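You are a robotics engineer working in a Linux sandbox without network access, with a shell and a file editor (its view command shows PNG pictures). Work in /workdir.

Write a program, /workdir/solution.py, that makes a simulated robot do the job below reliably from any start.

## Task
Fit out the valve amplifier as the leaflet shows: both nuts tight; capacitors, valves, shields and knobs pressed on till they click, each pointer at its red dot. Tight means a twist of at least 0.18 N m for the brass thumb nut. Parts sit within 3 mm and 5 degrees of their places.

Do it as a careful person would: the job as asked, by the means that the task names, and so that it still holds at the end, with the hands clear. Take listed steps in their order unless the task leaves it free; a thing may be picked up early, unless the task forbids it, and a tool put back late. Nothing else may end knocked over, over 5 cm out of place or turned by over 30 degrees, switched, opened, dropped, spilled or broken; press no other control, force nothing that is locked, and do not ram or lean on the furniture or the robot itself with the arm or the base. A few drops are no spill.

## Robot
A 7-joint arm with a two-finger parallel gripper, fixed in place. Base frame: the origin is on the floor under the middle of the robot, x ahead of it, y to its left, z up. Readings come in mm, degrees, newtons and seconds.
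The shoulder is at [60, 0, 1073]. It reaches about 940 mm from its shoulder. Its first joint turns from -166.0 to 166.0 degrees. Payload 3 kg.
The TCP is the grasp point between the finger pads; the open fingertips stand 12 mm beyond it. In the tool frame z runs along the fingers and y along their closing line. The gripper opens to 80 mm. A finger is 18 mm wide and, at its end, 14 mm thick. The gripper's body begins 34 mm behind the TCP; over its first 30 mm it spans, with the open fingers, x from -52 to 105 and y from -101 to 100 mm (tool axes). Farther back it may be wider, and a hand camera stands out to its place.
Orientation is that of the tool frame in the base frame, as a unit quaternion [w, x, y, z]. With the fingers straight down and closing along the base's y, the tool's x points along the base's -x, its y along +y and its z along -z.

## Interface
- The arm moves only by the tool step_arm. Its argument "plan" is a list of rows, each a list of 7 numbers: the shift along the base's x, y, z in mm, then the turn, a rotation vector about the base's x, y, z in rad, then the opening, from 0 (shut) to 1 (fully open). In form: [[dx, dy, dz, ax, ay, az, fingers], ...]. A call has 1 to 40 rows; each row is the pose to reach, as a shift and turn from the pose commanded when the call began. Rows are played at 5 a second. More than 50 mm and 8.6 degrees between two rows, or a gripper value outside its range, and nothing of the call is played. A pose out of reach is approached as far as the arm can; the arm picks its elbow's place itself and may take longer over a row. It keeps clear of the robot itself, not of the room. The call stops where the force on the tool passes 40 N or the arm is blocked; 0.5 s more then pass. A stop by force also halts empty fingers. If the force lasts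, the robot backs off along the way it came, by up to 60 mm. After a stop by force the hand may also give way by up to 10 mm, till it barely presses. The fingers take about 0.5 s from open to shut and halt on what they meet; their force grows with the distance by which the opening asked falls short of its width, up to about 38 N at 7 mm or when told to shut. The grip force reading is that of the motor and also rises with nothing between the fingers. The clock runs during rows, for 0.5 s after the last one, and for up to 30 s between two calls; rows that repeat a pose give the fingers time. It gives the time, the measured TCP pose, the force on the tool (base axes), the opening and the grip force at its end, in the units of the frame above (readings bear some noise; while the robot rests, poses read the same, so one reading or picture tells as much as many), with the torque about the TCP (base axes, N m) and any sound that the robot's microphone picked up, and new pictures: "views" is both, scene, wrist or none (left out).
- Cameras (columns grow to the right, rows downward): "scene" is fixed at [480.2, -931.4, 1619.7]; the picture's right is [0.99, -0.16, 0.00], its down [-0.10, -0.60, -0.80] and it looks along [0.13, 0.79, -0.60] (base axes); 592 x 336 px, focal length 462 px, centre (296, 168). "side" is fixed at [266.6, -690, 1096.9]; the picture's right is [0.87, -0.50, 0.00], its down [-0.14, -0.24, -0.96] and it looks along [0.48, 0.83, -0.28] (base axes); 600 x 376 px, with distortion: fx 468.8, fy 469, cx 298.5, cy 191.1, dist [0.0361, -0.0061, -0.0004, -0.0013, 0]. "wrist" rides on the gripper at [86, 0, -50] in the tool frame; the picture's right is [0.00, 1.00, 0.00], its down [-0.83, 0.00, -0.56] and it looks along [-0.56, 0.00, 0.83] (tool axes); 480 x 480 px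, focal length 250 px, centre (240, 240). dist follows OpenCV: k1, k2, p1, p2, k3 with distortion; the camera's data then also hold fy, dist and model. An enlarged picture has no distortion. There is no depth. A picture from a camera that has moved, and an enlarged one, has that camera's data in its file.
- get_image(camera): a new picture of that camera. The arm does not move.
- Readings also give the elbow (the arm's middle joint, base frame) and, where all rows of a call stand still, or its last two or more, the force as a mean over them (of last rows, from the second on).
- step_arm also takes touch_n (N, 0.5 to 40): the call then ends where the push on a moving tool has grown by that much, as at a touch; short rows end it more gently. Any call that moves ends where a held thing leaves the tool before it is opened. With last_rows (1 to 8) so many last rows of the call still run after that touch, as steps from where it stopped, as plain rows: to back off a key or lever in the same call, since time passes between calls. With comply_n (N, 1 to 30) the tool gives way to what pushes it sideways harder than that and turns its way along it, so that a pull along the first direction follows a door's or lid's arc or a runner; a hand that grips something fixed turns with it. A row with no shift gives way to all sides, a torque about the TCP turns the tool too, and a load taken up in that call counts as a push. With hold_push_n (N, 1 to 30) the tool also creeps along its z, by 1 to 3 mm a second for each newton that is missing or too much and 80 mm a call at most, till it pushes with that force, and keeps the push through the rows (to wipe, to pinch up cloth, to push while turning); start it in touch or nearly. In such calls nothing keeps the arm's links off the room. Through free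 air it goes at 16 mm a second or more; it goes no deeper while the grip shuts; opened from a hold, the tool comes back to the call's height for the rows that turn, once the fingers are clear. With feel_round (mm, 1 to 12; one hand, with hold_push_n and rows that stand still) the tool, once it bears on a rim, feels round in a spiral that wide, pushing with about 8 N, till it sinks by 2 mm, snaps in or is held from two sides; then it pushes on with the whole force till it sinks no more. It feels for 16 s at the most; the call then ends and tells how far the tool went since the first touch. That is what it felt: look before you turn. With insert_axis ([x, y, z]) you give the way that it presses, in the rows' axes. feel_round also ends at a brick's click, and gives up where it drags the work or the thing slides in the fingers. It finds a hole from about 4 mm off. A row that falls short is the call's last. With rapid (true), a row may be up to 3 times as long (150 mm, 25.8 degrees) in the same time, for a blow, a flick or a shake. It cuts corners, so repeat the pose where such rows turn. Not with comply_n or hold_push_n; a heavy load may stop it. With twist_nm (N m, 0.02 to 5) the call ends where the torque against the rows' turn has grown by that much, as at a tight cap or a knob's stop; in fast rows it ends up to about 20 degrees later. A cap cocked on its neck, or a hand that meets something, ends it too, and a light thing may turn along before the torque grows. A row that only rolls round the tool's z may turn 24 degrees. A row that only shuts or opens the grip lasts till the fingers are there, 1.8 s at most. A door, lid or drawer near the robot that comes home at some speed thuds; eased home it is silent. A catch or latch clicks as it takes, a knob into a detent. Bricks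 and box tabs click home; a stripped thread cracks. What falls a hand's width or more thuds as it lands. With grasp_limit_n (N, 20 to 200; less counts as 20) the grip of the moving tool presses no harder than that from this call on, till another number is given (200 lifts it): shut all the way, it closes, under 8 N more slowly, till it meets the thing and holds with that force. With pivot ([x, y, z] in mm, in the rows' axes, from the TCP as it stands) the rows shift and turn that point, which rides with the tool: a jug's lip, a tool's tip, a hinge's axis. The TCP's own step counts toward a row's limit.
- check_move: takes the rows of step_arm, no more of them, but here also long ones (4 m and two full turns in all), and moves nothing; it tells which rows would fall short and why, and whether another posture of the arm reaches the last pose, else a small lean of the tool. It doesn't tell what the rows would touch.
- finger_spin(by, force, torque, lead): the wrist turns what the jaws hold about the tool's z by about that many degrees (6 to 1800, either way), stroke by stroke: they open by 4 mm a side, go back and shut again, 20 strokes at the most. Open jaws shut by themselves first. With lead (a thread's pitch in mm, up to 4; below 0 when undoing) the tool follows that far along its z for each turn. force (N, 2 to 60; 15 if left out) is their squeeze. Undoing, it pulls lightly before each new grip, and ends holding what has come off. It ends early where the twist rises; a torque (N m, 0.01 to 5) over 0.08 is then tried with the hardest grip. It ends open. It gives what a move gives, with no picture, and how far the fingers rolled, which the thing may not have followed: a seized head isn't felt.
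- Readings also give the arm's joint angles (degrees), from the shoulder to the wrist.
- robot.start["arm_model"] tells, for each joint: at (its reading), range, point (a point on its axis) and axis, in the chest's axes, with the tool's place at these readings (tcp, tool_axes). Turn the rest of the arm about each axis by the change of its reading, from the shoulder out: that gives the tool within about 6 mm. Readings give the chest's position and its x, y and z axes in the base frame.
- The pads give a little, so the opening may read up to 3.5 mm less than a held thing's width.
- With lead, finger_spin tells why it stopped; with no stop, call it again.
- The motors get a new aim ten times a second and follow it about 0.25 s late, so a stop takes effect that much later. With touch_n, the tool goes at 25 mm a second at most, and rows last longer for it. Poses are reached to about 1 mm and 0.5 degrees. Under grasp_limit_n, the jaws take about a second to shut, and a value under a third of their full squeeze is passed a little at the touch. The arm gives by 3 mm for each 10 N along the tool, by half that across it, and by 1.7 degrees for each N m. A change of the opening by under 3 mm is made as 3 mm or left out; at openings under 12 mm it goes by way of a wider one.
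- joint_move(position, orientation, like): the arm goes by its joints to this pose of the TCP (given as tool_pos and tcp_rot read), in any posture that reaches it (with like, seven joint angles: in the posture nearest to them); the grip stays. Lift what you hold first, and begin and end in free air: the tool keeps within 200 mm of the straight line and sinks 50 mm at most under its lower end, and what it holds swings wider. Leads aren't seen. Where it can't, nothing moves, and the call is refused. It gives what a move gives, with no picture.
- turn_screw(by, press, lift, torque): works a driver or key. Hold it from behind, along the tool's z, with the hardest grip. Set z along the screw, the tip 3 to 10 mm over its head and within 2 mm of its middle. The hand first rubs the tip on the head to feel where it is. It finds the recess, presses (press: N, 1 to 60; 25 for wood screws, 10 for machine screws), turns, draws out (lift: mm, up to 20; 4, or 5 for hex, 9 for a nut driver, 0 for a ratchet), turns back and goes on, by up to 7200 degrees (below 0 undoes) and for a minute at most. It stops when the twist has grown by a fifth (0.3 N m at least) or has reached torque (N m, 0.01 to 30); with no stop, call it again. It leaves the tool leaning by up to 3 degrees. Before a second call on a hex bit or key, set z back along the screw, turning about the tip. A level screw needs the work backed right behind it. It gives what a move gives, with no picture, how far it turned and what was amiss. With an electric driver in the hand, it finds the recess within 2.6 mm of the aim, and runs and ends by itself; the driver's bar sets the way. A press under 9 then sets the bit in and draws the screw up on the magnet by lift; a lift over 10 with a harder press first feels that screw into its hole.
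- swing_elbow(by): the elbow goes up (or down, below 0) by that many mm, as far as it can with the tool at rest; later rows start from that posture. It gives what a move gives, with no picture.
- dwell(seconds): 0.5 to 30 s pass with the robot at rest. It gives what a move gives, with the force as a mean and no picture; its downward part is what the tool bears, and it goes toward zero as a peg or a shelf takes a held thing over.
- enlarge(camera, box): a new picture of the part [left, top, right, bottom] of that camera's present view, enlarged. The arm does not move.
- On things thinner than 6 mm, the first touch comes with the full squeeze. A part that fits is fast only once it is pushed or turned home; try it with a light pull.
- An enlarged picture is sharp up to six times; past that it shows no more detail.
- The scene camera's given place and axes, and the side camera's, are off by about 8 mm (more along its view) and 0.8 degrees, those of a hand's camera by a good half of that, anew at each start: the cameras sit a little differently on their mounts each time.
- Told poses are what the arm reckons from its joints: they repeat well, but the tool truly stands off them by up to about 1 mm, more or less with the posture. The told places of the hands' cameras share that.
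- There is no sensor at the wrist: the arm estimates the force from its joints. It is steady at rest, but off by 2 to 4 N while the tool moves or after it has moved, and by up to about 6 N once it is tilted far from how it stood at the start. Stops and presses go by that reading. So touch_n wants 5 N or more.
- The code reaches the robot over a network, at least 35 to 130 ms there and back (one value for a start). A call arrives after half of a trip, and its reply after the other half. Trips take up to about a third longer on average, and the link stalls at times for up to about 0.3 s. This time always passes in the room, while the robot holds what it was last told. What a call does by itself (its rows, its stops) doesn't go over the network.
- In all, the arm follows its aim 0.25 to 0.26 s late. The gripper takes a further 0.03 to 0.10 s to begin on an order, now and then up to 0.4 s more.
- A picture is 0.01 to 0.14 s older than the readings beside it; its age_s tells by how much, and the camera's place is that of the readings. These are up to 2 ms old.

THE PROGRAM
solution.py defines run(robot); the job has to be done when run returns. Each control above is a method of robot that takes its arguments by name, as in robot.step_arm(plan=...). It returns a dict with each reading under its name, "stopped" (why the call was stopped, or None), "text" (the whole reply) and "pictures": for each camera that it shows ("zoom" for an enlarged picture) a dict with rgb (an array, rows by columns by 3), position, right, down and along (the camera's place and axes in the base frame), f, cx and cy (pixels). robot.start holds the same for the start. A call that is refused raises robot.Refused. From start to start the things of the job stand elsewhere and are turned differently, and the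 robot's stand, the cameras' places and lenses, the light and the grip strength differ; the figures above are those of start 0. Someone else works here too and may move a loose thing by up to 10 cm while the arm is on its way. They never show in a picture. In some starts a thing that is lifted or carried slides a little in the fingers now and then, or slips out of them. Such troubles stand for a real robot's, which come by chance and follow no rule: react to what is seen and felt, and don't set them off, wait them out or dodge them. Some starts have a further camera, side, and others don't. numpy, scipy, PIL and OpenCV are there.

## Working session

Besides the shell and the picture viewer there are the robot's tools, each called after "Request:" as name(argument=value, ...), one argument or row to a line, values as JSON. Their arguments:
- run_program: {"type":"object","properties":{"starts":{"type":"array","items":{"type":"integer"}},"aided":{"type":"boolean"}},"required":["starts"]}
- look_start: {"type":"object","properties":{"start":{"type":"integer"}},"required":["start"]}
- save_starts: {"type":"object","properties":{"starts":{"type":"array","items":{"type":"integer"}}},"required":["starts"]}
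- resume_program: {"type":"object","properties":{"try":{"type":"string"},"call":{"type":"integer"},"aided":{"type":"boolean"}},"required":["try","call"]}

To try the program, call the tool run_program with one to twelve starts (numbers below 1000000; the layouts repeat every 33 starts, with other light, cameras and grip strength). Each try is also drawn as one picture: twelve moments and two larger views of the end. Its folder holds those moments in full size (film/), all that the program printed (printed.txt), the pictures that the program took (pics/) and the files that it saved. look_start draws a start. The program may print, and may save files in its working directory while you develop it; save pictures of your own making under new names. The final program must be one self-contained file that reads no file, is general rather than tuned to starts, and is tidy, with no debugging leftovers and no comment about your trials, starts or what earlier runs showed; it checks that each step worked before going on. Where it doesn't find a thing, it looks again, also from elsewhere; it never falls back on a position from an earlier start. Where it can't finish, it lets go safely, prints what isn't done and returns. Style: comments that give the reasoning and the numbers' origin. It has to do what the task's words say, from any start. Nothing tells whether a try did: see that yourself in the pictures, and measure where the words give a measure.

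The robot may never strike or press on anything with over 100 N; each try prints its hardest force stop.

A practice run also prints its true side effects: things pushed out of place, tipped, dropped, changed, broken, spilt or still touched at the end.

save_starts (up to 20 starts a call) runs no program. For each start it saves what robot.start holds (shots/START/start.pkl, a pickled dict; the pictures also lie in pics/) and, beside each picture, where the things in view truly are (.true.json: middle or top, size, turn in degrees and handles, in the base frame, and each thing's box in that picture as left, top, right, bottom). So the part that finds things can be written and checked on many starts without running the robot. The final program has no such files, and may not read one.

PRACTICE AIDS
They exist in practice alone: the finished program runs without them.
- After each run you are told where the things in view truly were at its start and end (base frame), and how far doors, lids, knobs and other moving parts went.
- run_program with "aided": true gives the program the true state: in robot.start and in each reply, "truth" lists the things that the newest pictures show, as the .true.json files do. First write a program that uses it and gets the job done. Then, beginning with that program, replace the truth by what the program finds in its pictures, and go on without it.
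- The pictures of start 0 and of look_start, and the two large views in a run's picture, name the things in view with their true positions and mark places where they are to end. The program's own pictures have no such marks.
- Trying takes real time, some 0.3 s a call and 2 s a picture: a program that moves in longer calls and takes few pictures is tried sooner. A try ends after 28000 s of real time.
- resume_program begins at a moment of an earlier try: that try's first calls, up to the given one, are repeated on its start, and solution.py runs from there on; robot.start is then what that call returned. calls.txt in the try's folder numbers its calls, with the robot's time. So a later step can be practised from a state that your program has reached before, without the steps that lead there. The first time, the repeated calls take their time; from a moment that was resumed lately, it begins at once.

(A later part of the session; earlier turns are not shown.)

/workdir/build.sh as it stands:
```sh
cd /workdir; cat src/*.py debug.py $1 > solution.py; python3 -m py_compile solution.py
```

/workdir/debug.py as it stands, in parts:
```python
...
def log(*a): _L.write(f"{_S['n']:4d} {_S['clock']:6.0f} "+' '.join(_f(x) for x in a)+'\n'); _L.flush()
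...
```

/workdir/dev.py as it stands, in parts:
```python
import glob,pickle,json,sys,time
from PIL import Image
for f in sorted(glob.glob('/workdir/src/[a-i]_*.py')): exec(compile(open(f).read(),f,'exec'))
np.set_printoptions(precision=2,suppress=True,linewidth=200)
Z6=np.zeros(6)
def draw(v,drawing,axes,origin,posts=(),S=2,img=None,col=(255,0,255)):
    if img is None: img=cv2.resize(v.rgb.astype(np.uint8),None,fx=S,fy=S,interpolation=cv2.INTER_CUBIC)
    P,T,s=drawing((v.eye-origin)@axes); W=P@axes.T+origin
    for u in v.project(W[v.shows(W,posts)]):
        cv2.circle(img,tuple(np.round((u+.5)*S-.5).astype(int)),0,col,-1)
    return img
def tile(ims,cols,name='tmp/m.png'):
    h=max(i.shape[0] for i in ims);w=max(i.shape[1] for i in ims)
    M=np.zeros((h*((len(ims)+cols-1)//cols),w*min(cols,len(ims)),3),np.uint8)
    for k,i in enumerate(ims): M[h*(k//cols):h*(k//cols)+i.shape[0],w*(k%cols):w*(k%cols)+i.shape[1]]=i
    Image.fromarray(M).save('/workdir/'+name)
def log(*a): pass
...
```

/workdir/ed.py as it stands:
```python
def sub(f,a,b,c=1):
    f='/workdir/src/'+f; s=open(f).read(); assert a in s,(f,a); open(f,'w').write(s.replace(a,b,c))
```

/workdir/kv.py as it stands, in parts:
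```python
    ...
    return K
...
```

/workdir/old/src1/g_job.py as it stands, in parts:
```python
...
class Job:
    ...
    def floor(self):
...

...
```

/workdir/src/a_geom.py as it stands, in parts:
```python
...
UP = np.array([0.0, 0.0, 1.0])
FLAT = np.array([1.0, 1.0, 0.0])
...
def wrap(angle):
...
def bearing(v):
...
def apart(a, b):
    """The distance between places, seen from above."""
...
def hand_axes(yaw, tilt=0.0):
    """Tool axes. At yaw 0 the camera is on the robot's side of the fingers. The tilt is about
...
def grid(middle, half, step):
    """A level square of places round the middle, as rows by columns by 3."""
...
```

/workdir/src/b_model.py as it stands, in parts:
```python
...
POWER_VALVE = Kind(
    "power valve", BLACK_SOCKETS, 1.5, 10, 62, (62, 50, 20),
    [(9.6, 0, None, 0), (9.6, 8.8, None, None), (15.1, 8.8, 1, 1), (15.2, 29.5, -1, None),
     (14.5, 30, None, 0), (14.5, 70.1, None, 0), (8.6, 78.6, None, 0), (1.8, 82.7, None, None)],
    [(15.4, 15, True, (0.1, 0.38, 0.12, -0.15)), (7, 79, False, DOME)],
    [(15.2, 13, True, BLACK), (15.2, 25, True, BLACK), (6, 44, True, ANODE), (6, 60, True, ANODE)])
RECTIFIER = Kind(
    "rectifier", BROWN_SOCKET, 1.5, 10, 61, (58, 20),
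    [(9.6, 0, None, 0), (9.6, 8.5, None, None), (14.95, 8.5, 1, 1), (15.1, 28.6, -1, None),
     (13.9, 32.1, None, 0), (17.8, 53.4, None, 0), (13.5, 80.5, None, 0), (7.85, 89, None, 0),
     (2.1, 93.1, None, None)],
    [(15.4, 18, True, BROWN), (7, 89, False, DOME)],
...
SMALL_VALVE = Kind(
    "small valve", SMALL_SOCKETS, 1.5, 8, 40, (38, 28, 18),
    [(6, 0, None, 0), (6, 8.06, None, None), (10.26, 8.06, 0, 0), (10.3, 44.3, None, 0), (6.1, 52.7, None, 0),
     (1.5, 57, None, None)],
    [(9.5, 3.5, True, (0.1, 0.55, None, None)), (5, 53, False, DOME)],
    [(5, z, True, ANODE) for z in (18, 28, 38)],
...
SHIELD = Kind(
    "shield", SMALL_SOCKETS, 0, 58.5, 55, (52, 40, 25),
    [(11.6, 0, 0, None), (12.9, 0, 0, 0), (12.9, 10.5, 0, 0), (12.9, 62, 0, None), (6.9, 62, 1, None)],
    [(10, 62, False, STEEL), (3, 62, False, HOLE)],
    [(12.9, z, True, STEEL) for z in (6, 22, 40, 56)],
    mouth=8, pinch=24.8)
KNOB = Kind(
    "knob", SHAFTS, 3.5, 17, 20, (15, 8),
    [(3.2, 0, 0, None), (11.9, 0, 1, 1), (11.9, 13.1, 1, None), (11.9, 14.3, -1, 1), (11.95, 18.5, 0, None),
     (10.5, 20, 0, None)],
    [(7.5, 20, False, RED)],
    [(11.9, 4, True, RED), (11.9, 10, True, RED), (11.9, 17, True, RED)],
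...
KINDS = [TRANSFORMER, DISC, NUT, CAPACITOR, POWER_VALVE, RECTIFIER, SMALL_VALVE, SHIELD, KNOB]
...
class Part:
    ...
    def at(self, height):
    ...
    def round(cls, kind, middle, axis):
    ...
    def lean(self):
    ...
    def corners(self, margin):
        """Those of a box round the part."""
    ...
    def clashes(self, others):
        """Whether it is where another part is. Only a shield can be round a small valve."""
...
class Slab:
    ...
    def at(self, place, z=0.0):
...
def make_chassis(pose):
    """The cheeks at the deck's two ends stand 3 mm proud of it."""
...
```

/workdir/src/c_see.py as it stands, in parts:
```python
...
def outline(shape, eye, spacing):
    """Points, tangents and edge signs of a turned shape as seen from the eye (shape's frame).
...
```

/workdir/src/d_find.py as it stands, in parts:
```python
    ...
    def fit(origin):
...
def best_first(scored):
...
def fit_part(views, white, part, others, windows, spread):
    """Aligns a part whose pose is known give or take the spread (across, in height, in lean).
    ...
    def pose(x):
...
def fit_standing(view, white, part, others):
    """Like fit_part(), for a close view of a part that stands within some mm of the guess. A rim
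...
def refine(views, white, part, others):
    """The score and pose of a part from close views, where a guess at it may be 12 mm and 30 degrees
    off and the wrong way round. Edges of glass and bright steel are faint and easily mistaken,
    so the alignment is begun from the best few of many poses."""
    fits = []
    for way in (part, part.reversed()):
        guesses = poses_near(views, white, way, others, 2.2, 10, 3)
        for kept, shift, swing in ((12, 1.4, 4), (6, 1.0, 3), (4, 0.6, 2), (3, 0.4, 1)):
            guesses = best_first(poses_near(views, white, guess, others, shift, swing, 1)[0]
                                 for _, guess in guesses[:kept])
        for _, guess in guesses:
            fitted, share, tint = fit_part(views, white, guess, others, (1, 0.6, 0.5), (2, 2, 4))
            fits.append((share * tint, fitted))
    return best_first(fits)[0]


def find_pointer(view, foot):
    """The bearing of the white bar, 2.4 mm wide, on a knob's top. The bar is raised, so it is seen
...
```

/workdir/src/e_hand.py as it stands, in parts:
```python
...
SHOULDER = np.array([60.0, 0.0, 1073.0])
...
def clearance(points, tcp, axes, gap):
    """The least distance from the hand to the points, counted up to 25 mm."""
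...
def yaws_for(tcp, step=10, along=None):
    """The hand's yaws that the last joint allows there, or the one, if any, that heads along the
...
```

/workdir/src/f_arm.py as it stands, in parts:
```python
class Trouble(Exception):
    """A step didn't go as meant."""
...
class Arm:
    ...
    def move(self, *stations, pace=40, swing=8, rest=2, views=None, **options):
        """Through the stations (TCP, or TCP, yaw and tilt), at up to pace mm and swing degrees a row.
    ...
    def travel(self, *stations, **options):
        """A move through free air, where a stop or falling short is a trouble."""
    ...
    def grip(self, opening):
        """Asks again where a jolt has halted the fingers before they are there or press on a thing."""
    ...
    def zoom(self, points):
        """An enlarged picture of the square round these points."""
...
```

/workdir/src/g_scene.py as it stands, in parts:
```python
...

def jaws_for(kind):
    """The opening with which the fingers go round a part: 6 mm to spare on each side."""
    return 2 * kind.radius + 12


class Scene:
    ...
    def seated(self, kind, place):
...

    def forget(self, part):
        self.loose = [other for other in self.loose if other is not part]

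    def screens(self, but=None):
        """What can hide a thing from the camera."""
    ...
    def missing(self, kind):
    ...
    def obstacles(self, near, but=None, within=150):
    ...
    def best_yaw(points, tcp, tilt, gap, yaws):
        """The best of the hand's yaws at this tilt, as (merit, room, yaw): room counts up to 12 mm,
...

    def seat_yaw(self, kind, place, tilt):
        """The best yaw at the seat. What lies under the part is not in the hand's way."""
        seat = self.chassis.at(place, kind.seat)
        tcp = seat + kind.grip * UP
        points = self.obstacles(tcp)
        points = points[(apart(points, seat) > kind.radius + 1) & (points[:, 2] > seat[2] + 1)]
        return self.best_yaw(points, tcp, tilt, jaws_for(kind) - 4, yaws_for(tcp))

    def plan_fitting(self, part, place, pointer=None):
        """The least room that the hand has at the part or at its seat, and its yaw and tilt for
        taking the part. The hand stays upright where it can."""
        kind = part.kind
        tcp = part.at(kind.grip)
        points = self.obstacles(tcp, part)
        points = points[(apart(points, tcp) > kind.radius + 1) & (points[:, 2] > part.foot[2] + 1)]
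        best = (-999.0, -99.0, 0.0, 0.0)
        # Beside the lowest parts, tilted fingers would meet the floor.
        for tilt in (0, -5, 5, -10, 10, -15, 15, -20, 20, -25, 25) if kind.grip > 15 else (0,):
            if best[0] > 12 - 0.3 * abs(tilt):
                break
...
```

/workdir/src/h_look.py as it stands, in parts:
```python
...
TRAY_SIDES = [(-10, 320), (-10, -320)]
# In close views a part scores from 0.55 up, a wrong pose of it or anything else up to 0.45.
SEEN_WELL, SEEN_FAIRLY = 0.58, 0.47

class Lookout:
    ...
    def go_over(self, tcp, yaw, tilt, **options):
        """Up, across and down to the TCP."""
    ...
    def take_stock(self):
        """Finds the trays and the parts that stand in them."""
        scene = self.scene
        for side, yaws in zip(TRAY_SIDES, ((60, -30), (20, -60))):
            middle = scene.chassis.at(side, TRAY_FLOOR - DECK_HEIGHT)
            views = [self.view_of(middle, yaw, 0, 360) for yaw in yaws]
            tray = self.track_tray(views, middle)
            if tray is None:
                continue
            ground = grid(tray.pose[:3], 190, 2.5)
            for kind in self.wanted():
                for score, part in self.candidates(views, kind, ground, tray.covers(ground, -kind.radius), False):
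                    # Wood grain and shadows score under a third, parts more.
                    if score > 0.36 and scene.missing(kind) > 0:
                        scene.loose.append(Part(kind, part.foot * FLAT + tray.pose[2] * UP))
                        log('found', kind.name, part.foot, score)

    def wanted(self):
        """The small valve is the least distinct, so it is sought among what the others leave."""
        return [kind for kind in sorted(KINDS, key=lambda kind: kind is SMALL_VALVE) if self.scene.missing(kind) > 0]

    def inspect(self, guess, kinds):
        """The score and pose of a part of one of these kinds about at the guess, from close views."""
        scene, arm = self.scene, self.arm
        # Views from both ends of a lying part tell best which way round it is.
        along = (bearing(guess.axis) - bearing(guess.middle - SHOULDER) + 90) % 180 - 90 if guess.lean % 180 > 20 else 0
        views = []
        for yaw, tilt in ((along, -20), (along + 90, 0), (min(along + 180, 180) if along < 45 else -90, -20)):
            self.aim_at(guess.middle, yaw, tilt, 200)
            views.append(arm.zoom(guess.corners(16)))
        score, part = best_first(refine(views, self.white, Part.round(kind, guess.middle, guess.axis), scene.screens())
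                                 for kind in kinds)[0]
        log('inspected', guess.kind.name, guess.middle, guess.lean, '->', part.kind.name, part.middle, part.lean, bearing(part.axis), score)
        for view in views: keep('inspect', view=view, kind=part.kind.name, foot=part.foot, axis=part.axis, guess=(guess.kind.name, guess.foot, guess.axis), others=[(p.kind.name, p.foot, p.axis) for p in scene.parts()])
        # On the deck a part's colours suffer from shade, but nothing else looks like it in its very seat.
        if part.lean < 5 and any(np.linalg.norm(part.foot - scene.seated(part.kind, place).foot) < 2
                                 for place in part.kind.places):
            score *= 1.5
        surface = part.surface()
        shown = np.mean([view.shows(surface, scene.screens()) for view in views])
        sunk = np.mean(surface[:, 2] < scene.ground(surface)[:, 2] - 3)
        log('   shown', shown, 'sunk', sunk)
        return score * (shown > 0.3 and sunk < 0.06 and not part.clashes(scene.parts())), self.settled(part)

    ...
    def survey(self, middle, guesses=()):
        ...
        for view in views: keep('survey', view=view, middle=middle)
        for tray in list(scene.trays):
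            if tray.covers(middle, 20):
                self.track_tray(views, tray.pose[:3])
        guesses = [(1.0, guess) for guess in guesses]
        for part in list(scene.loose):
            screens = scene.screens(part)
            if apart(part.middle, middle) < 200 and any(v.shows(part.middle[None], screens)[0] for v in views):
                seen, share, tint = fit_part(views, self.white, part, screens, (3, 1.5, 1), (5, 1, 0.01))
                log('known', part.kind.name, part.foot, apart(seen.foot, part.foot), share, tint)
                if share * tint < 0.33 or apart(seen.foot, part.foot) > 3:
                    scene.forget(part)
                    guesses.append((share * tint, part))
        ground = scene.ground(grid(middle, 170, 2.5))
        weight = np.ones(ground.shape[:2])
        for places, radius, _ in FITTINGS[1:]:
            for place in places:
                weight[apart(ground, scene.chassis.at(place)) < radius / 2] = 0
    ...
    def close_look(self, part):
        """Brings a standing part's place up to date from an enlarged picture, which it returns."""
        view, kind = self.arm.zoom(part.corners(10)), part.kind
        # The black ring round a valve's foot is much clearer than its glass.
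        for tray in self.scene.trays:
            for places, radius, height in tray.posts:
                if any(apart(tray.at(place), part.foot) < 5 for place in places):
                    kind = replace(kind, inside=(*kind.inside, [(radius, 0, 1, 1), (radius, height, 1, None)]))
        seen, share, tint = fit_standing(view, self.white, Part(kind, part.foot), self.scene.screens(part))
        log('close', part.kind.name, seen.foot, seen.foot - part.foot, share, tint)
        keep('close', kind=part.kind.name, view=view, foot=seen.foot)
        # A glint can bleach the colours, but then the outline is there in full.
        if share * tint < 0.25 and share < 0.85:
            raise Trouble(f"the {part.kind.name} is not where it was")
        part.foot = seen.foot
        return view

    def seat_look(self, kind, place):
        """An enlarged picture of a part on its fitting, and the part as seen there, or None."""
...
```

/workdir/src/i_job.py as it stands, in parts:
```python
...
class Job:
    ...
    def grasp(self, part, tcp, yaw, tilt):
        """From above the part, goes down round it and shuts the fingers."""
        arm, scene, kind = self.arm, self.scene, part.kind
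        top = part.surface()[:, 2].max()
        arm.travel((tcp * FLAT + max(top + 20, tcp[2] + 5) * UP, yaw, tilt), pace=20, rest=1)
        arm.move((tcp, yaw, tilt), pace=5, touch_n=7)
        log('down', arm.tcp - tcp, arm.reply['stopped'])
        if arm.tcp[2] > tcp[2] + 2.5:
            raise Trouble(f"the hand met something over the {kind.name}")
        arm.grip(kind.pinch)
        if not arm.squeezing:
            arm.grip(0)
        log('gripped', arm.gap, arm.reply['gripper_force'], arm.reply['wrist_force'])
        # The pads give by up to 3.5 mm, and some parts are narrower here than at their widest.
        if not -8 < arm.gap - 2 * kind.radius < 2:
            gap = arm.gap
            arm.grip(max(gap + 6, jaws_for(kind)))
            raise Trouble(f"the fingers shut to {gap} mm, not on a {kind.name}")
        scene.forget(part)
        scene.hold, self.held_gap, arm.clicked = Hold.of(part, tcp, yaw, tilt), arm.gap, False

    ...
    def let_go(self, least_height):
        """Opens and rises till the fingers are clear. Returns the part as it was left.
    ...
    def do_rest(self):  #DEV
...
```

```bash
cd /workdir; python3 - <<'E'
from ed import sub
sub('b_model.py','(0.1, 0.38, 0.12, -0.15)','(0.1, 0.48, 0.11, -0.14)')
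sub('d_find.py','''            fitted, share, tint = fit_part(views, white, guess, others, (1, 0.6, 0.5), (2, 2, 4))
            fits.append((share * tint, fitted))
    return best_first(fits)[0]
''','''            fits.append(fit_part(views, white, guess, others, (1, 0.6, 0.5), (2, 2, 4)))
    part, share, tint = max(fits, key=lambda fit: fit[1] * fit[2])
    # Glint and shade can spoil the colours, but nothing else has nearly all of a part's outline.
    return max(share * tint, 1.6 * (share - 0.5) * (tint > 0.15)), part
''')
sub('g_scene.py','''    def forget(self, part):''','''    def with_ring(self, part):
        """The black ring round a valve's foot is clearer than its glass, so it is drawn as a piece of it."""
        for tray in self.trays:
            for places, radius, height in tray.posts:
                if part.upright and any(apart(tray.at(place), part.foot) < 5 for place in places):
                    ring = [(radius, 0, 1, 1), (radius, height, 1, None)]
                    return Part(replace(part.kind, inside=(*part.kind.inside, ring)), part.foot)
        return part

    def forget(self, part):''')
sub('h_look.py','''        view, kind = self.arm.zoom(part.corners(10)), part.kind
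        # The black ring round a valve's foot is much clearer than its glass.
        for tray in self.scene.trays:
            for places, radius, height in tray.posts:
                if any(apart(tray.at(place), part.foot) < 5 for place in places):
                    kind = replace(kind, inside=(*kind.inside, [(radius, 0, 1, 1), (radius, height, 1, None)]))
        seen, share, tint = fit_standing(view, self.white, Part(kind, part.foot), self.scene.screens(part))
''','''        view = self.arm.zoom(part.corners(10))
        seen, share, tint = fit_standing(view, self.white, self.scene.with_ring(part), self.scene.screens(part))
''')
sub('h_look.py','''            ground = grid(tray.pose[:3], 190, 2.5)
            for kind in self.wanted():
''','''            self.find_in_rings(views, tray)
            ground = grid(tray.pose[:3], 190, 2.5)
            for kind in self.wanted():
''')
sub('h_look.py','''    def wanted(self):''','''    def find_in_rings(self, views, tray):
        """Glass is hard to find, but the rings tell where to look for the valves. Of the two kinds
        that fit the large rings, the rectifier is the more distinct."""
        scene = self.scene
        for (places, _, _), kinds in zip(tray.posts, ((RECTIFIER, POWER_VALVE), (SMALL_VALVE,))):
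            for kind in kinds:
                scored = []
                for part in (Part(kind, tray.at(place)) for place in places):
                    _, share, tint = fit_part(views, self.white, scene.with_ring(part), [], (1.5, 1), (1, 0.05, 0.01))
                    scored.append((share * tint * (not part.clashes(scene.loose)), part))
                    log('ring', kind.name, part.foot, share, tint)
                scene.loose += [part for score, part in best_first(scored)[:scene.missing(kind)] if score > 0.25]

    def wanted(self):''')
sub('h_look.py','''    def inspect(self, guess, kinds):
        """The score and pose of a part of one of these kinds about at the guess, from close views."""
        scene, arm = self.scene, self.arm
        # Views from both ends of a lying part tell best which way round it is.
        along = (bearing(guess.axis) - bearing(guess.middle - SHOULDER) + 90) % 180 - 90 if guess.lean % 180 > 20 else 0
        views = []
        for yaw, tilt in ((along, -20), (along + 90, 0), (min(along + 180, 180) if along < 45 else -90, -20)):
''','''    def inspect(self, guess, kinds):
        """The score and pose of a part of one of these kinds about at the guess. A middling score
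        calls for a second look from other sides, and is raised if that finds the same pose."""
        # Views from both ends of a lying part tell best which way round it is.
        heading = bearing(guess.axis) - bearing(guess.middle - SHOULDER) if guess.lean % 180 > 20 else 0
        score, part = self.look_round(guess, kinds, heading)
        if SEEN_POORLY < score < SEEN_WELL:
            second, other = self.look_round(part, kinds, heading + 45)
            if other.kind is part.kind and np.linalg.norm(other.foot - part.foot) < 3 and other.axis @ part.axis > 0.99:
                return 0.8 * (score + second), part if score > second else other
            return best_first([(score, part), (second, other)])[0]
        return score, part

    def look_round(self, guess, kinds, heading):
        """The same from three close views: along that heading, across it and against it."""
        scene, arm = self.scene, self.arm
        along, views = (heading + 90) % 180 - 90, []
        for yaw, tilt in ((along, -20), (along + 90, 0), (min(along + 180, 180) if along < 45 else -90, -20)):
''')
sub('h_look.py','''        # On the deck a part's colours suffer from shade, but nothing else looks like it in its very seat.
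        if part.lean < 5 and any(np.linalg.norm(part.foot - scene.seated(part.kind, place).foot) < 2
                                 for place in part.kind.places):
            score *= 1.5
''','')
sub('h_look.py','''# In close views a part scores from 0.55 up, a wrong pose of it or anything else up to 0.45.
SEEN_WELL, SEEN_FAIRLY = 0.58, 0.47''','''# In close views a part mostly scores over 0.55, a wrong pose of it up to 0.45, other things up to 0.25.
SEEN_WELL, SEEN_FAIRLY, SEEN_POORLY = 0.58, 0.47, 0.27''')
sub('h_look.py','''seen, share, tint = fit_part(views, self.white, part, screens, (3, 1.5, 1), (5, 1, 0.01))
                log('known\'''','''seen, share, tint = fit_part(views, self.white, scene.with_ring(part), screens, (3, 1.5, 1), (5, 1, 0.01))
                log('known\'''')
sub('i_job.py','''        arm.travel((tcp * FLAT + max(top + 20, tcp[2] + 5) * UP, yaw, tilt), pace=20, rest=1)
        arm.move((tcp''','''        arm.opening = jaws_for(kind)
        arm.travel((tcp * FLAT + max(top + 20, tcp[2] + 5) * UP, yaw, tilt), pace=20, rest=1)
        if abs(arm.gap - arm.opening) > 3:
            arm.grip(arm.opening)
        arm.move((tcp''')
E
grep -n "def set_pointer" -A22 src/i_job.py; grep -h "plan knob" runs/050*/log.txt runs/044*/log.txt
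```

```text
311:    def set_pointer(self, place):
312-        """Looks at a fitted knob's pointer, and turns the knob if that is off its red dot. The
313-        valves leave the hand room for 15 degrees at a go."""
314-        arm, scene = self.arm, self.scene
315-        for _ in range(15):
316-            view, seen = self.lookout.seat_look(KNOB, place)
317-            knob = scene.seated(KNOB, place)
318-            off = wrap(find_pointer(view, (seen or knob).foot) - scene.chassis.pose[3])
319-            log('pointer off', off)
320-            if abs(off) < 2.5:
321-                return
322-            tcp, yaw, tilt = knob.at(KNOB.grip), arm.yaw, arm.lean[1]
323-            self.grasp(knob, tcp, yaw, tilt)
324-            arm.clicked = True
325-            arm.move((tcp, yaw - np.clip(off, -15, 15), tilt), swing=2, twist_nm=0.3)
326-            self.let_go(knob.foot[2])
327-            if not arm.clicked:
328-                raise Trouble("a knob came off as it was turned")
329-            arm.travel((arm.aim, yaw, tilt))
330-        raise Trouble("a knob's pointer is off its red dot")
331-
332-    def begun(self, kind, place):
333-        """A part that is on this fitting already, though not known to be home."""
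 279   1010 plan knob 8.16 44.25 0
 298   1049 plan knob 10.93 -22.83 -5
 323   1103 plan knob 4.40 -49.12 -15
 275   1019 plan knob 8.05 45.26 0
 294   1059 plan knob 12.32 -23.59 -5
 319   1114 plan knob 5.17 -51.16 -20
 275    989 plan knob 7.33 44.42 0
 300   1040 plan knob 12.69 -25.17 -5
 325   1094 plan knob 6.37 36.47 -25
 294   1098 plan knob 7.79 45.60 0
 313   1136 plan knob 13.21 -12.27 -5
 338   1189 plan knob 5.43 40.43 -20
 292   1096 plan knob 8.28 42.90 0
 379   1412 plan knob 8.16 -38.31 0
 408   1470 plan knob 11.60 -15.80 -5
 427   1511 plan knob 3.79 47.52 -15
 308   1176 plan knob 8.51 44.75 0
 292   1074 plan knob 8.28 45.48 0
 371   1326 plan knob 7.73 42.76 0
 390   1365 plan knob 11.72 -26.09 -5
 409   1406 plan knob 4.87 46.51 -15
 287   1081 plan knob 7.26 -33.54 0
 306   1122 plan knob 10.48 -20.53 0
 325   1163 plan knob 5.68 53.39 -20
 489   1808 plan knob 5.37 -61.21 0
 508   1850 plan knob 12.29 -18.31 -5
 537   1906 plan knob 5.91 25.21 -20
```

```bash
cd /workdir; cat > tmp/rm.py <<'E'
exec(open('/workdir/kv.py').read())
for deck in ([677,68,791.5,-4],[640,100,791.5,6],[700,130,791.5,0]):
  sc=Scene(); sc.chassis=make_chassis(deck)
  for kind in KINDS:
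    for place in kind.places:
        if kind.clicks:
            part=sc.seated(kind,place); top=part.at(kind.height+12)
            m,room,yaw=sc.best_yaw(sc.obstacles(top,part),top,0,0,yaws_for(top))
            s=f'{kind.name} {place} press room {room:.1f} yaw {yaw:.0f} seat0 {sc.seat_yaw(kind,place,0)[1]:.1f}'
            if kind is KNOB:
                _,yaw,tilt=max((m-0.3*abs(t),y,t) for t in range(-25,26,5) for m,_,y in [sc.seat_yaw(kind,place,t)])
                tcp=part.at(kind.grip); P=sc.obstacles(tcp); P=P[(apart(P,part.foot)>13)&(P[:,2]>part.foot[2]+1)]
                s+=f' | {yaw:.0f} {tilt} '+str(np.round([clearance(P,tcp,hand_axes(yaw+d,tilt),36) for d in (-15,-10,-5,0,5,10,15)],1))
            if kind in (KNOB,SHIELD) or room<8: print(s)
        sc.fitted.append((kind,place))
E
python3 tmp/rm.py
```

```text
shield (-66, 19) press room 3.5 yaw 14 seat0 10.8
shield (-66, 72) press room 3.5 yaw 20 seat0 10.7
shield (-66, 125) press room 3.5 yaw 24 seat0 17.3
knob (-66, -131) press room 6.5 yaw -1 seat0 14.3 | -1 0 [11.3 11.9 12.3 12.3 11.8 11.2 11.2]
knob (-66, -83) press room 6.5 yaw 44 seat0 10.2 | 44 0 [-1.6  1.7  5.9 10.2  8.3  4.2 -0.1]
knob (-66, -35) press room 6.5 yaw 9 seat0 -3.4 | 29 -15 [-2.2 -1.1  2.9  5.5  0.3 -4.6 -5.1]
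shield (-66, 19) press room 3.5 yaw 17 seat0 10.9
shield (-66, 72) press room 3.5 yaw 13 seat0 12.9
shield (-66, 125) press room 3.5 yaw 28 seat0 16.3
knob (-66, -131) press room 6.5 yaw 1 seat0 14.1 | 1 0 [ 3.6  9.7 11.5 12.1 12.4 12.1 11.5]
knob (-66, -83) press room 6.5 yaw 46 seat0 10.1 | 56 -5 [ 1.4  4.2  8.  12.  10.5  6.3  1.9]
knob (-66, -35) press room 6.5 yaw 11 seat0 -0.5 | 41 -20 [-0.1  2.4  3.5  5.8  0.7 -4.3 -4.9]
shield (-66, 19) press room 3.5 yaw 20 seat0 10.8
shield (-66, 72) press room 3.5 yaw 24 seat0 11.2
shield (-66, 125) press room 3.5 yaw 29 seat0 17.8
knob (-66, -131) press room 6.5 yaw 5 seat0 14.2 | 5 0 [11.4 12.1 12.4 12.1 11.5 11.3 11.4]
knob (-66, -83) press room 6.5 yaw 40 seat0 10.4 | 50 0 [-0.5  3.   7.4 10.4  6.9  2.7 -1.7]
knob (-66, -35) press room 6.5 yaw 14 seat0 -1.7 | 34 -15 [-1.9 -0.1  4.1  4.5 -0.6 -5.  -5.5]
```

```bash
cd /workdir; python3 - <<'E'
from ed import sub
sub('g_scene.py','''    def seat_yaw(self, kind, place, tilt):
        """The best yaw at the seat. What lies under the part is not in the hand's way."""
        seat = self.chassis.at(place, kind.seat)
        tcp = seat + kind.grip * UP
        points = self.obstacles(tcp)
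        points = points[(apart(points, seat) > kind.radius + 1) & (points[:, 2] > seat[2] + 1)]
        return self.best_yaw(points, tcp, tilt, jaws_for(kind) - 4, yaws_for(tcp))

    def plan_fitting(self, part, place, pointer=None):
        """The least room that the hand has at the part or at its seat, and its yaw and tilt for
        taking the part. The hand stays upright where it can."""
        kind = part.kind
        tcp = part.at(kind.grip)
        points = self.obstacles(tcp, part)
        points = points[(apart(points, tcp) > kind.radius + 1) & (points[:, 2] > part.foot[2] + 1)]
        best = (-999.0, -99.0, 0.0, 0.0)
        # Beside the lowest parts, tilted fingers would meet the floor.
        for tilt in (0, -5, 5, -10, 10, -15, 15, -20, 20, -25, 25) if kind.grip > 15 else (0,):
''','''    def beside(self, part):
        """The TCP that grips a standing part, and what may be in the hand's way: not what is under the part."""
        tcp = part.at(part.kind.grip)
        points = self.obstacles(tcp, part)
        return tcp, points[(apart(points, tcp) > part.kind.radius + 1) & (points[:, 2] > part.foot[2] + 1)]

    def seat_yaw(self, kind, place, tilt):
        tcp, points = self.beside(self.seated(kind, place))
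        return self.best_yaw(points, tcp, tilt, jaws_for(kind) - 4, yaws_for(tcp))

    def turning_room(self, kind, place):
        """The tilt at which the hand can turn farthest at the seat, and its least and most yaw."""
        (tcp, points), options = self.beside(self.seated(kind, place)), []
        for tilt in TILTS:
            best = self.seat_yaw(kind, place, tilt)[2]
            free = [yaw for yaw in best + np.arange(-16, 17, 2)
                    if self.best_yaw(points, tcp, tilt, jaws_for(kind), [yaw])[1] > 1] or [best]
            options.append((max(free) - min(free) - abs(tilt) / 4, tilt, min(free), max(free)))
        return max(options)[1:]

    def plan_fitting(self, part, place, pointer=None):
        """The least room that the hand has at the part or at its seat, and its yaw and tilt for
        taking the part. The hand stays upright where it can."""
        kind, (tcp, points) = part.kind, self.beside(part)
        best = (-999.0, -99.0, 0.0, 0.0)
        # Beside the lowest parts, tilted fingers would meet the floor.
        for tilt in TILTS if kind.grip > 15 else (0,):
''')
sub('g_scene.py','''def jaws_for(kind):''','''TILTS = (0, -5, 5, -10, 10, -15, 15, -20, 20, -25, 25)


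def jaws_for(kind):''')
sub('i_job.py','''        """Looks at a fitted knob's pointer, and turns the knob if that is off its red dot. The
        valves leave the hand room for 15 degrees at a go."""
        arm, scene = self.arm, self.scene
        for _ in range(15):
            view, seen = self.lookout.seat_look(KNOB, place)
            knob = scene.seated(KNOB, place)
            off = wrap(find_pointer(view, (seen or knob).foot) - scene.chassis.pose[3])
            log('pointer off', off)
            if abs(off) < 2.5:
                return
            tcp, yaw, tilt = knob.at(KNOB.grip), arm.yaw, arm.lean[1]
            self.grasp(knob, tcp, yaw, tilt)
            arm.clicked = True
            arm.move((tcp, yaw - np.clip(off, -15, 15), tilt), swing=2, twist_nm=0.3)
            self.let_go(knob.foot[2])
            if not arm.clicked:
                raise Trouble("a knob came off as it was turned")
            arm.travel((arm.aim, yaw, tilt))
        raise Trouble("a knob's pointer is off its red dot")
''','''        """Looks at a fitted knob's pointer, and turns the knob if that is off its red dot. Beside
        the valves the hand has room for only some 12 degrees at a go."""
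        arm, scene = self.arm, self.scene
        tilt, least, most = scene.turning_room(KNOB, place)
        knob, yaw = scene.seated(KNOB, place), (least + most) / 2
        arm.opening = jaws_for(KNOB)
        self.lookout.go_over(knob.at(KNOB.height + 28), yaw, tilt)
        for _ in range(20):
            view, seen = self.lookout.seat_look(KNOB, place)
            off = wrap(find_pointer(view, (seen or knob).foot) - scene.chassis.pose[3])
            log('pointer off', off, tilt, least, most)
            if abs(off) < 2.5:
                return
            tcp, half = knob.at(KNOB.grip), np.clip(off / 2, least - yaw, most - yaw)
            self.grasp(knob, tcp, yaw + half, tilt)
            arm.clicked = True
            arm.move((tcp, yaw - half, tilt), swing=2, twist_nm=0.3)
            self.let_go(knob.foot[2])
            if not arm.clicked:
                raise Trouble("a knob came off as it was turned")
        raise Trouble("a knob's pointer is off its red dot")
''')
E
cat > tmp/rm.py <<'E'
exec(open('/workdir/kv.py').read())
for deck in ([677,68,791.5,-4],[640,100,791.5,6],[700,130,791.5,0],[600,30,791.5,-10]):
  sc=Scene(); sc.chassis=make_chassis(deck)
  for kind in KINDS:
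    for place in kind.places:
        if kind is KNOB: t=time.time(); print(place,np.round(sc.turning_room(kind,place)),round(time.time()-t,1))
        sc.fitted.append((kind,place))
E
python3 tmp/rm.py; sh build.sh; cat pr2.py; grep -n "TROUBLE\|pointer off" runs/050_start55/log.txt runs/050_start57/log.txt | head -20
```

```text
(-66, -131) [  0. -17.  15.] 1.2
(-66, -83) [-10.  28.  60.] 1.7
(-66, -35) [-25.  15.  39.] 2.5
(-66, -131) [  0. -15.  17.] 1.1
(-66, -83) [-10.  40.  72.] 1.8
(-66, -35) [-25.  25.  47.] 2.4
(-66, -131) [  0. -11.  21.] 1.2
(-66, -83) [-5. 34. 66.] 1.8
(-66, -35) [-25.  18.  42.] 2.4
(-66, -131) [  0. -22.  10.] 1.2
(-66, -83) [-5. 24. 56.] 1.8
(-66, -35) [-25.  10.  32.] 2.4
# usage: pr2.py run call [extra code file] -> builds a solution that resumes from that checkpoint
import pickle,sys,os,numpy as np
run,n=sys.argv[1],int(sys.argv[2]); CP=pickle.load(open(f'/workdir/runs/{run}/cp.pkl','rb'))
n=max(k for k in CP if k<=n)
def L(x):
    if isinstance(x,np.ndarray): return x.tolist()
    if isinstance(x,(list,tuple)): return [L(y) for y in x]
    if isinstance(x,dict): return {k:L(v) for k,v in x.items()}
    return x
code=f"_C={L(CP[n])!r}\n"+(open(sys.argv[3]).read() if len(sys.argv)>3 else '')+'''
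def _run(robot):
    job=restore(robot,_C)
    globals().get('_exp',Job.do_rest)(job)
'''
open('/workdir/tmp/x.py','w').write(code); os.system('sh /workdir/build.sh tmp/x.py'); off=len(open(f'/workdir/runs/{run}/calls.txt').readlines())-len(open(f'/workdir/runs/{run}/raw.txt').readlines()); print('resume at',n+off,'fitted',len(CP[n]['fitted']))
runs/050_start55/log.txt:247: 300   1040 pointer off -0.51
runs/050_start55/log.txt:268: 325   1094 pointer off -1.88
runs/050_start55/log.txt:289: 351   1154 pointer off -7.65
runs/050_start55/log.txt:291: 353   1157 TROUBLE the hand met something over the knob
runs/050_start57/log.txt:57:  53    146 TROUBLE the clamp disc is not where it was
runs/050_start57/log.txt:263: 317   1150 pointer off -6.46
runs/050_start57/log.txt:265: 319   1152 TROUBLE the hand met something over the knob
runs/050_start57/log.txt:277: 338   1217 pointer off -6.43
runs/050_start57/log.txt:279: 340   1220 TROUBLE the hand met something over the knob
runs/050_start57/log.txt:291: 359   1284 pointer off -6.79
runs/050_start57/log.txt:293: 361   1287 TROUBLE the hand met something over the knob
runs/050_start57/log.txt:305: 380   1351 pointer off -6.68
runs/050_start57/log.txt:307: 382   1354 TROUBLE the hand met something over the knob
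```

```bash
cd /workdir; python3 pr2.py 050_start55 330; ls runs/050_start55
```

```text
resume at 325 fitted 19
calls.txt
cp.pkl
film
film.png
keep.pkl
log.txt
pics
printed.txt
raw.txt
solution.py
```

Request:
resume_program(
  try="050_start55",
  call=325,
)

```text
start 55: the program ran to its end; ended at 1161 s after 28 calls; force stops 0; side effects: none; picture: runs/051_start55/film.png
truly, at the start (base frame, mm): amplifier chassis middle [558.0, 107.0, 794.0], turned -92.0 degrees; ring transformer middle [626.0, -181.0, 763.0], turned -96.0 degrees; clamp disc middle [547.0, -173.0, 749.0], turned -96.0 degrees; ring transformer middle [615.0, -285.0, 763.0], turned -96.0 degrees; clamp disc middle [536.0, -276.0, 749.0], turned -96.0 degrees; small valve middle [516.0, 502.0, 773.0], turned -90.0 degrees; valve shield middle [448.0, 502.0, 776.0], turned -90.0 degrees; small valve middle [516.0, 430.0, 773.0], turned -90.0 degrees; valve shield middle [448.0, 430.0, 776.0], turned -90.0 degrees; small valve middle [516.0, 358.0, 773.0], turned -90.0 degrees; valve shield middle [448.0, 358.0, 776.0], turned -90.0 degrees; rectifier valve middle [584.0, 502.0, 791.0], turned -90.0 degrees; power valve middle [584.0, 430.0, 786.0], turned -90.0 degrees; power valve middle [584.0, 358.0, 786.0], turned -90.0 degrees; can capacitor middle [652.0, 502.0, 770.0], turned -90.0 degrees; can capacitor middle [652.0, 358.0, 770.0], turned -90.0 degrees
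truly, at the end (base frame, mm): amplifier chassis middle [558.0, 108.0, 794.0], turned -92.0 degrees; ring transformer middle [614.0, -10.0, 810.0], turned -59.0 degrees; clamp disc middle [614.0, -9.0, 832.0], turned -57.0 degrees; ring transformer middle [623.0, 221.0, 810.0], turned -38.0 degrees; clamp disc middle [623.0, 221.0, 832.0], turned -35.0 degrees; small valve middle [497.0, 235.0, 822.0], turned -41.0 degrees; valve shield middle [497.0, 235.0, 823.0], turned -66.0 degrees; small valve middle [495.0, 182.0, 822.0], turned -179.0 degrees; valve shield middle [495.0, 182.0, 823.0], turned 168.0 degrees; small valve middle [493.0, 129.0, 822.0], turned -106.0 degrees; valve shield middle [493.0, 129.0, 823.0], turned -118.0 degrees; rectifier valve middle [557.0, 184.0, 840.0], turned -113.0 degrees; power valve middle [554.0, 108.0, 835.0], turned -118.0 degrees; power valve middle [551.0, 33.0, 835.0], turned -124.0 degrees; can capacitor middle [624.0, 135.0, 817.0], turned -96.0 degrees; can capacitor middle [622.0, 75.0, 818.0], turned -93.0 degrees
```

```bash
cd /workdir; cat runs/051_start55/printed.txt; cut -c1-200 runs/051_start55/log.txt | tail -32
```

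```text
   1   1095 plan knob 6.37 36.47 -25
   3   1102 close knob [ 414.13 -282.16  744.62] [-0.02 -0.13 -0.02] 0.97 0.52
   3   1102 pointer 53.73 4.17 90.99 -20
   5   1109 close knob [ 414.25 -282.29  744.6 ] [ 0.12 -0.14 -0.03] 0.96 0.20
   5   1109 pointer again 54.16
   7   1113 down [-0.49  0.4   0.82] None
   8   1115 gripped 23.40 18.00 [0.2, 0.2, -0.2]
   8   1115 bring 4.47 35.11 36.83
  10   1125 deck [-0.16 -0.05  0.    0.04] 0.91
  12   1130 lowered 5.41 [0.8, -0.8, 1.9] stopped in row 8: the force on the tool changed by as much as was asked; the commanded pose now lies on the row's line, as far along as the tool got False
  14   1133 relaxed [2.0, -2.1, 1.9] [-0.7  0.2  0.2]
  15   1134 relaxed [1.4, -1.3, 1.2] [-0.7  0.2  0.2]
  15   1134 pressed 5.21 False
  16   1136 opened -0.06 -1.29 0
  20   1141 seat knob [-0.15  0.04  1.27] 0.93 0.85
  24   1152 relaxed [-2.2, -1.4, 8.9] [ 0.  -0.1  0. ]
  25   1153 relaxed [0.6, -0.6, 0.6] [ 0.  -0.1  0.1]
  25   1153 pressed top 0.61 True
  28   1161 seat knob [ 0.01  0.07 -0.06] 0.92 0.71
  28   1161 pointer off -1.70 -25 19.11 39.11
  28   1161 DONE knob (-66, -35)
```

```bash
cd /workdir; cat > tmp/e1.py <<'E'
_fp=find_pointer; _OFF=[8,-30,45]
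def _exp(job):
    global find_pointer
    take=job.take
    def t(kind,place):
        global find_pointer
        o=_OFF[KNOB.places.index(place)]
        find_pointer=lambda v,f:_fp(v,f)+o
        try: return take(kind,place)
        finally: find_pointer=_fp
    job.take=t
    job.do_rest()
E
grep "DONE shield" runs/050_start57/log.txt; python3 pr2.py 050_start57 $(grep "DONE shield" runs/050_start57/log.txt | tail -1 | awk '{print $1}') tmp/e1.py
```

```text
 248    994 DONE shield (-66, 19)
 270   1045 DONE shield (-66, 72)
 292   1096 DONE shield (-66, 125)
resume at 292 fitted 17
```

Request:
resume_program(
  try="050_start57",
  call=292,
)

```text
start 57: the program ran to its end; ended at 1341 s after 110 calls; force stops 1, the hardest at 40 N; side effects: none; picture: runs/052_start57/film.png
truly, at the start (base frame, mm): amplifier chassis middle [628.0, 148.0, 794.0], turned -89.0 degrees; ring transformer middle [685.0, -106.0, 763.0], turned -89.0 degrees; clamp disc middle [605.0, -108.0, 749.0], turned -89.0 degrees; ring transformer middle [688.0, -210.0, 763.0], turned -89.0 degrees; clamp disc middle [608.0, -212.0, 749.0], turned -89.0 degrees; small valve middle [560.0, 540.0, 773.0], turned -87.0 degrees; valve shield middle [492.0, 537.0, 776.0], turned -87.0 degrees; small valve middle [563.0, 468.0, 773.0], turned -87.0 degrees; valve shield middle [496.0, 465.0, 776.0], turned -87.0 degrees; small valve middle [567.0, 397.0, 773.0], turned -87.0 degrees; valve shield middle [499.0, 393.0, 776.0], turned -87.0 degrees; rectifier valve middle [628.0, 543.0, 791.0], turned -87.0 degrees; power valve middle [631.0, 471.0, 786.0], turned -87.0 degrees; power valve middle [635.0, 400.0, 786.0], turned -87.0 degrees; can capacitor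 middle [696.0, 546.0, 770.0], turned -87.0 degrees; can capacitor middle [703.0, 403.0, 770.0], turned -87.0 degrees
truly, at the end (base frame, mm): amplifier chassis middle [627.0, 148.0, 794.0], turned -89.0 degrees; ring transformer middle [688.0, 34.0, 810.0], turned -56.0 degrees; clamp disc middle [689.0, 34.0, 832.0], turned -145.0 degrees; ring transformer middle [687.0, 264.0, 810.0], turned -37.0 degrees; clamp disc middle [686.0, 264.0, 832.0], turned -32.0 degrees; small valve middle [560.0, 273.0, 822.0], turned -37.0 degrees; valve shield middle [560.0, 273.0, 823.0], turned -54.0 degrees; small valve middle [560.0, 220.0, 822.0], turned -146.0 degrees; valve shield middle [560.0, 220.0, 823.0], turned -160.0 degrees; small valve middle [561.0, 167.0, 822.0], turned -134.0 degrees; valve shield middle [561.0, 167.0, 823.0], turned -117.0 degrees; rectifier valve middle [622.0, 223.0, 839.0], turned -109.0 degrees; power valve middle [623.0, 148.0, 834.0], turned -115.0 degrees; power valve middle [624.0, 73.0, 834.0], turned -116.0 degrees; can capacitor middle [691.0, 179.0, 817.0], turned -72.0 degrees; can capacitor middle [692.0, 119.0, 818.0], turned -88.0 degrees
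```

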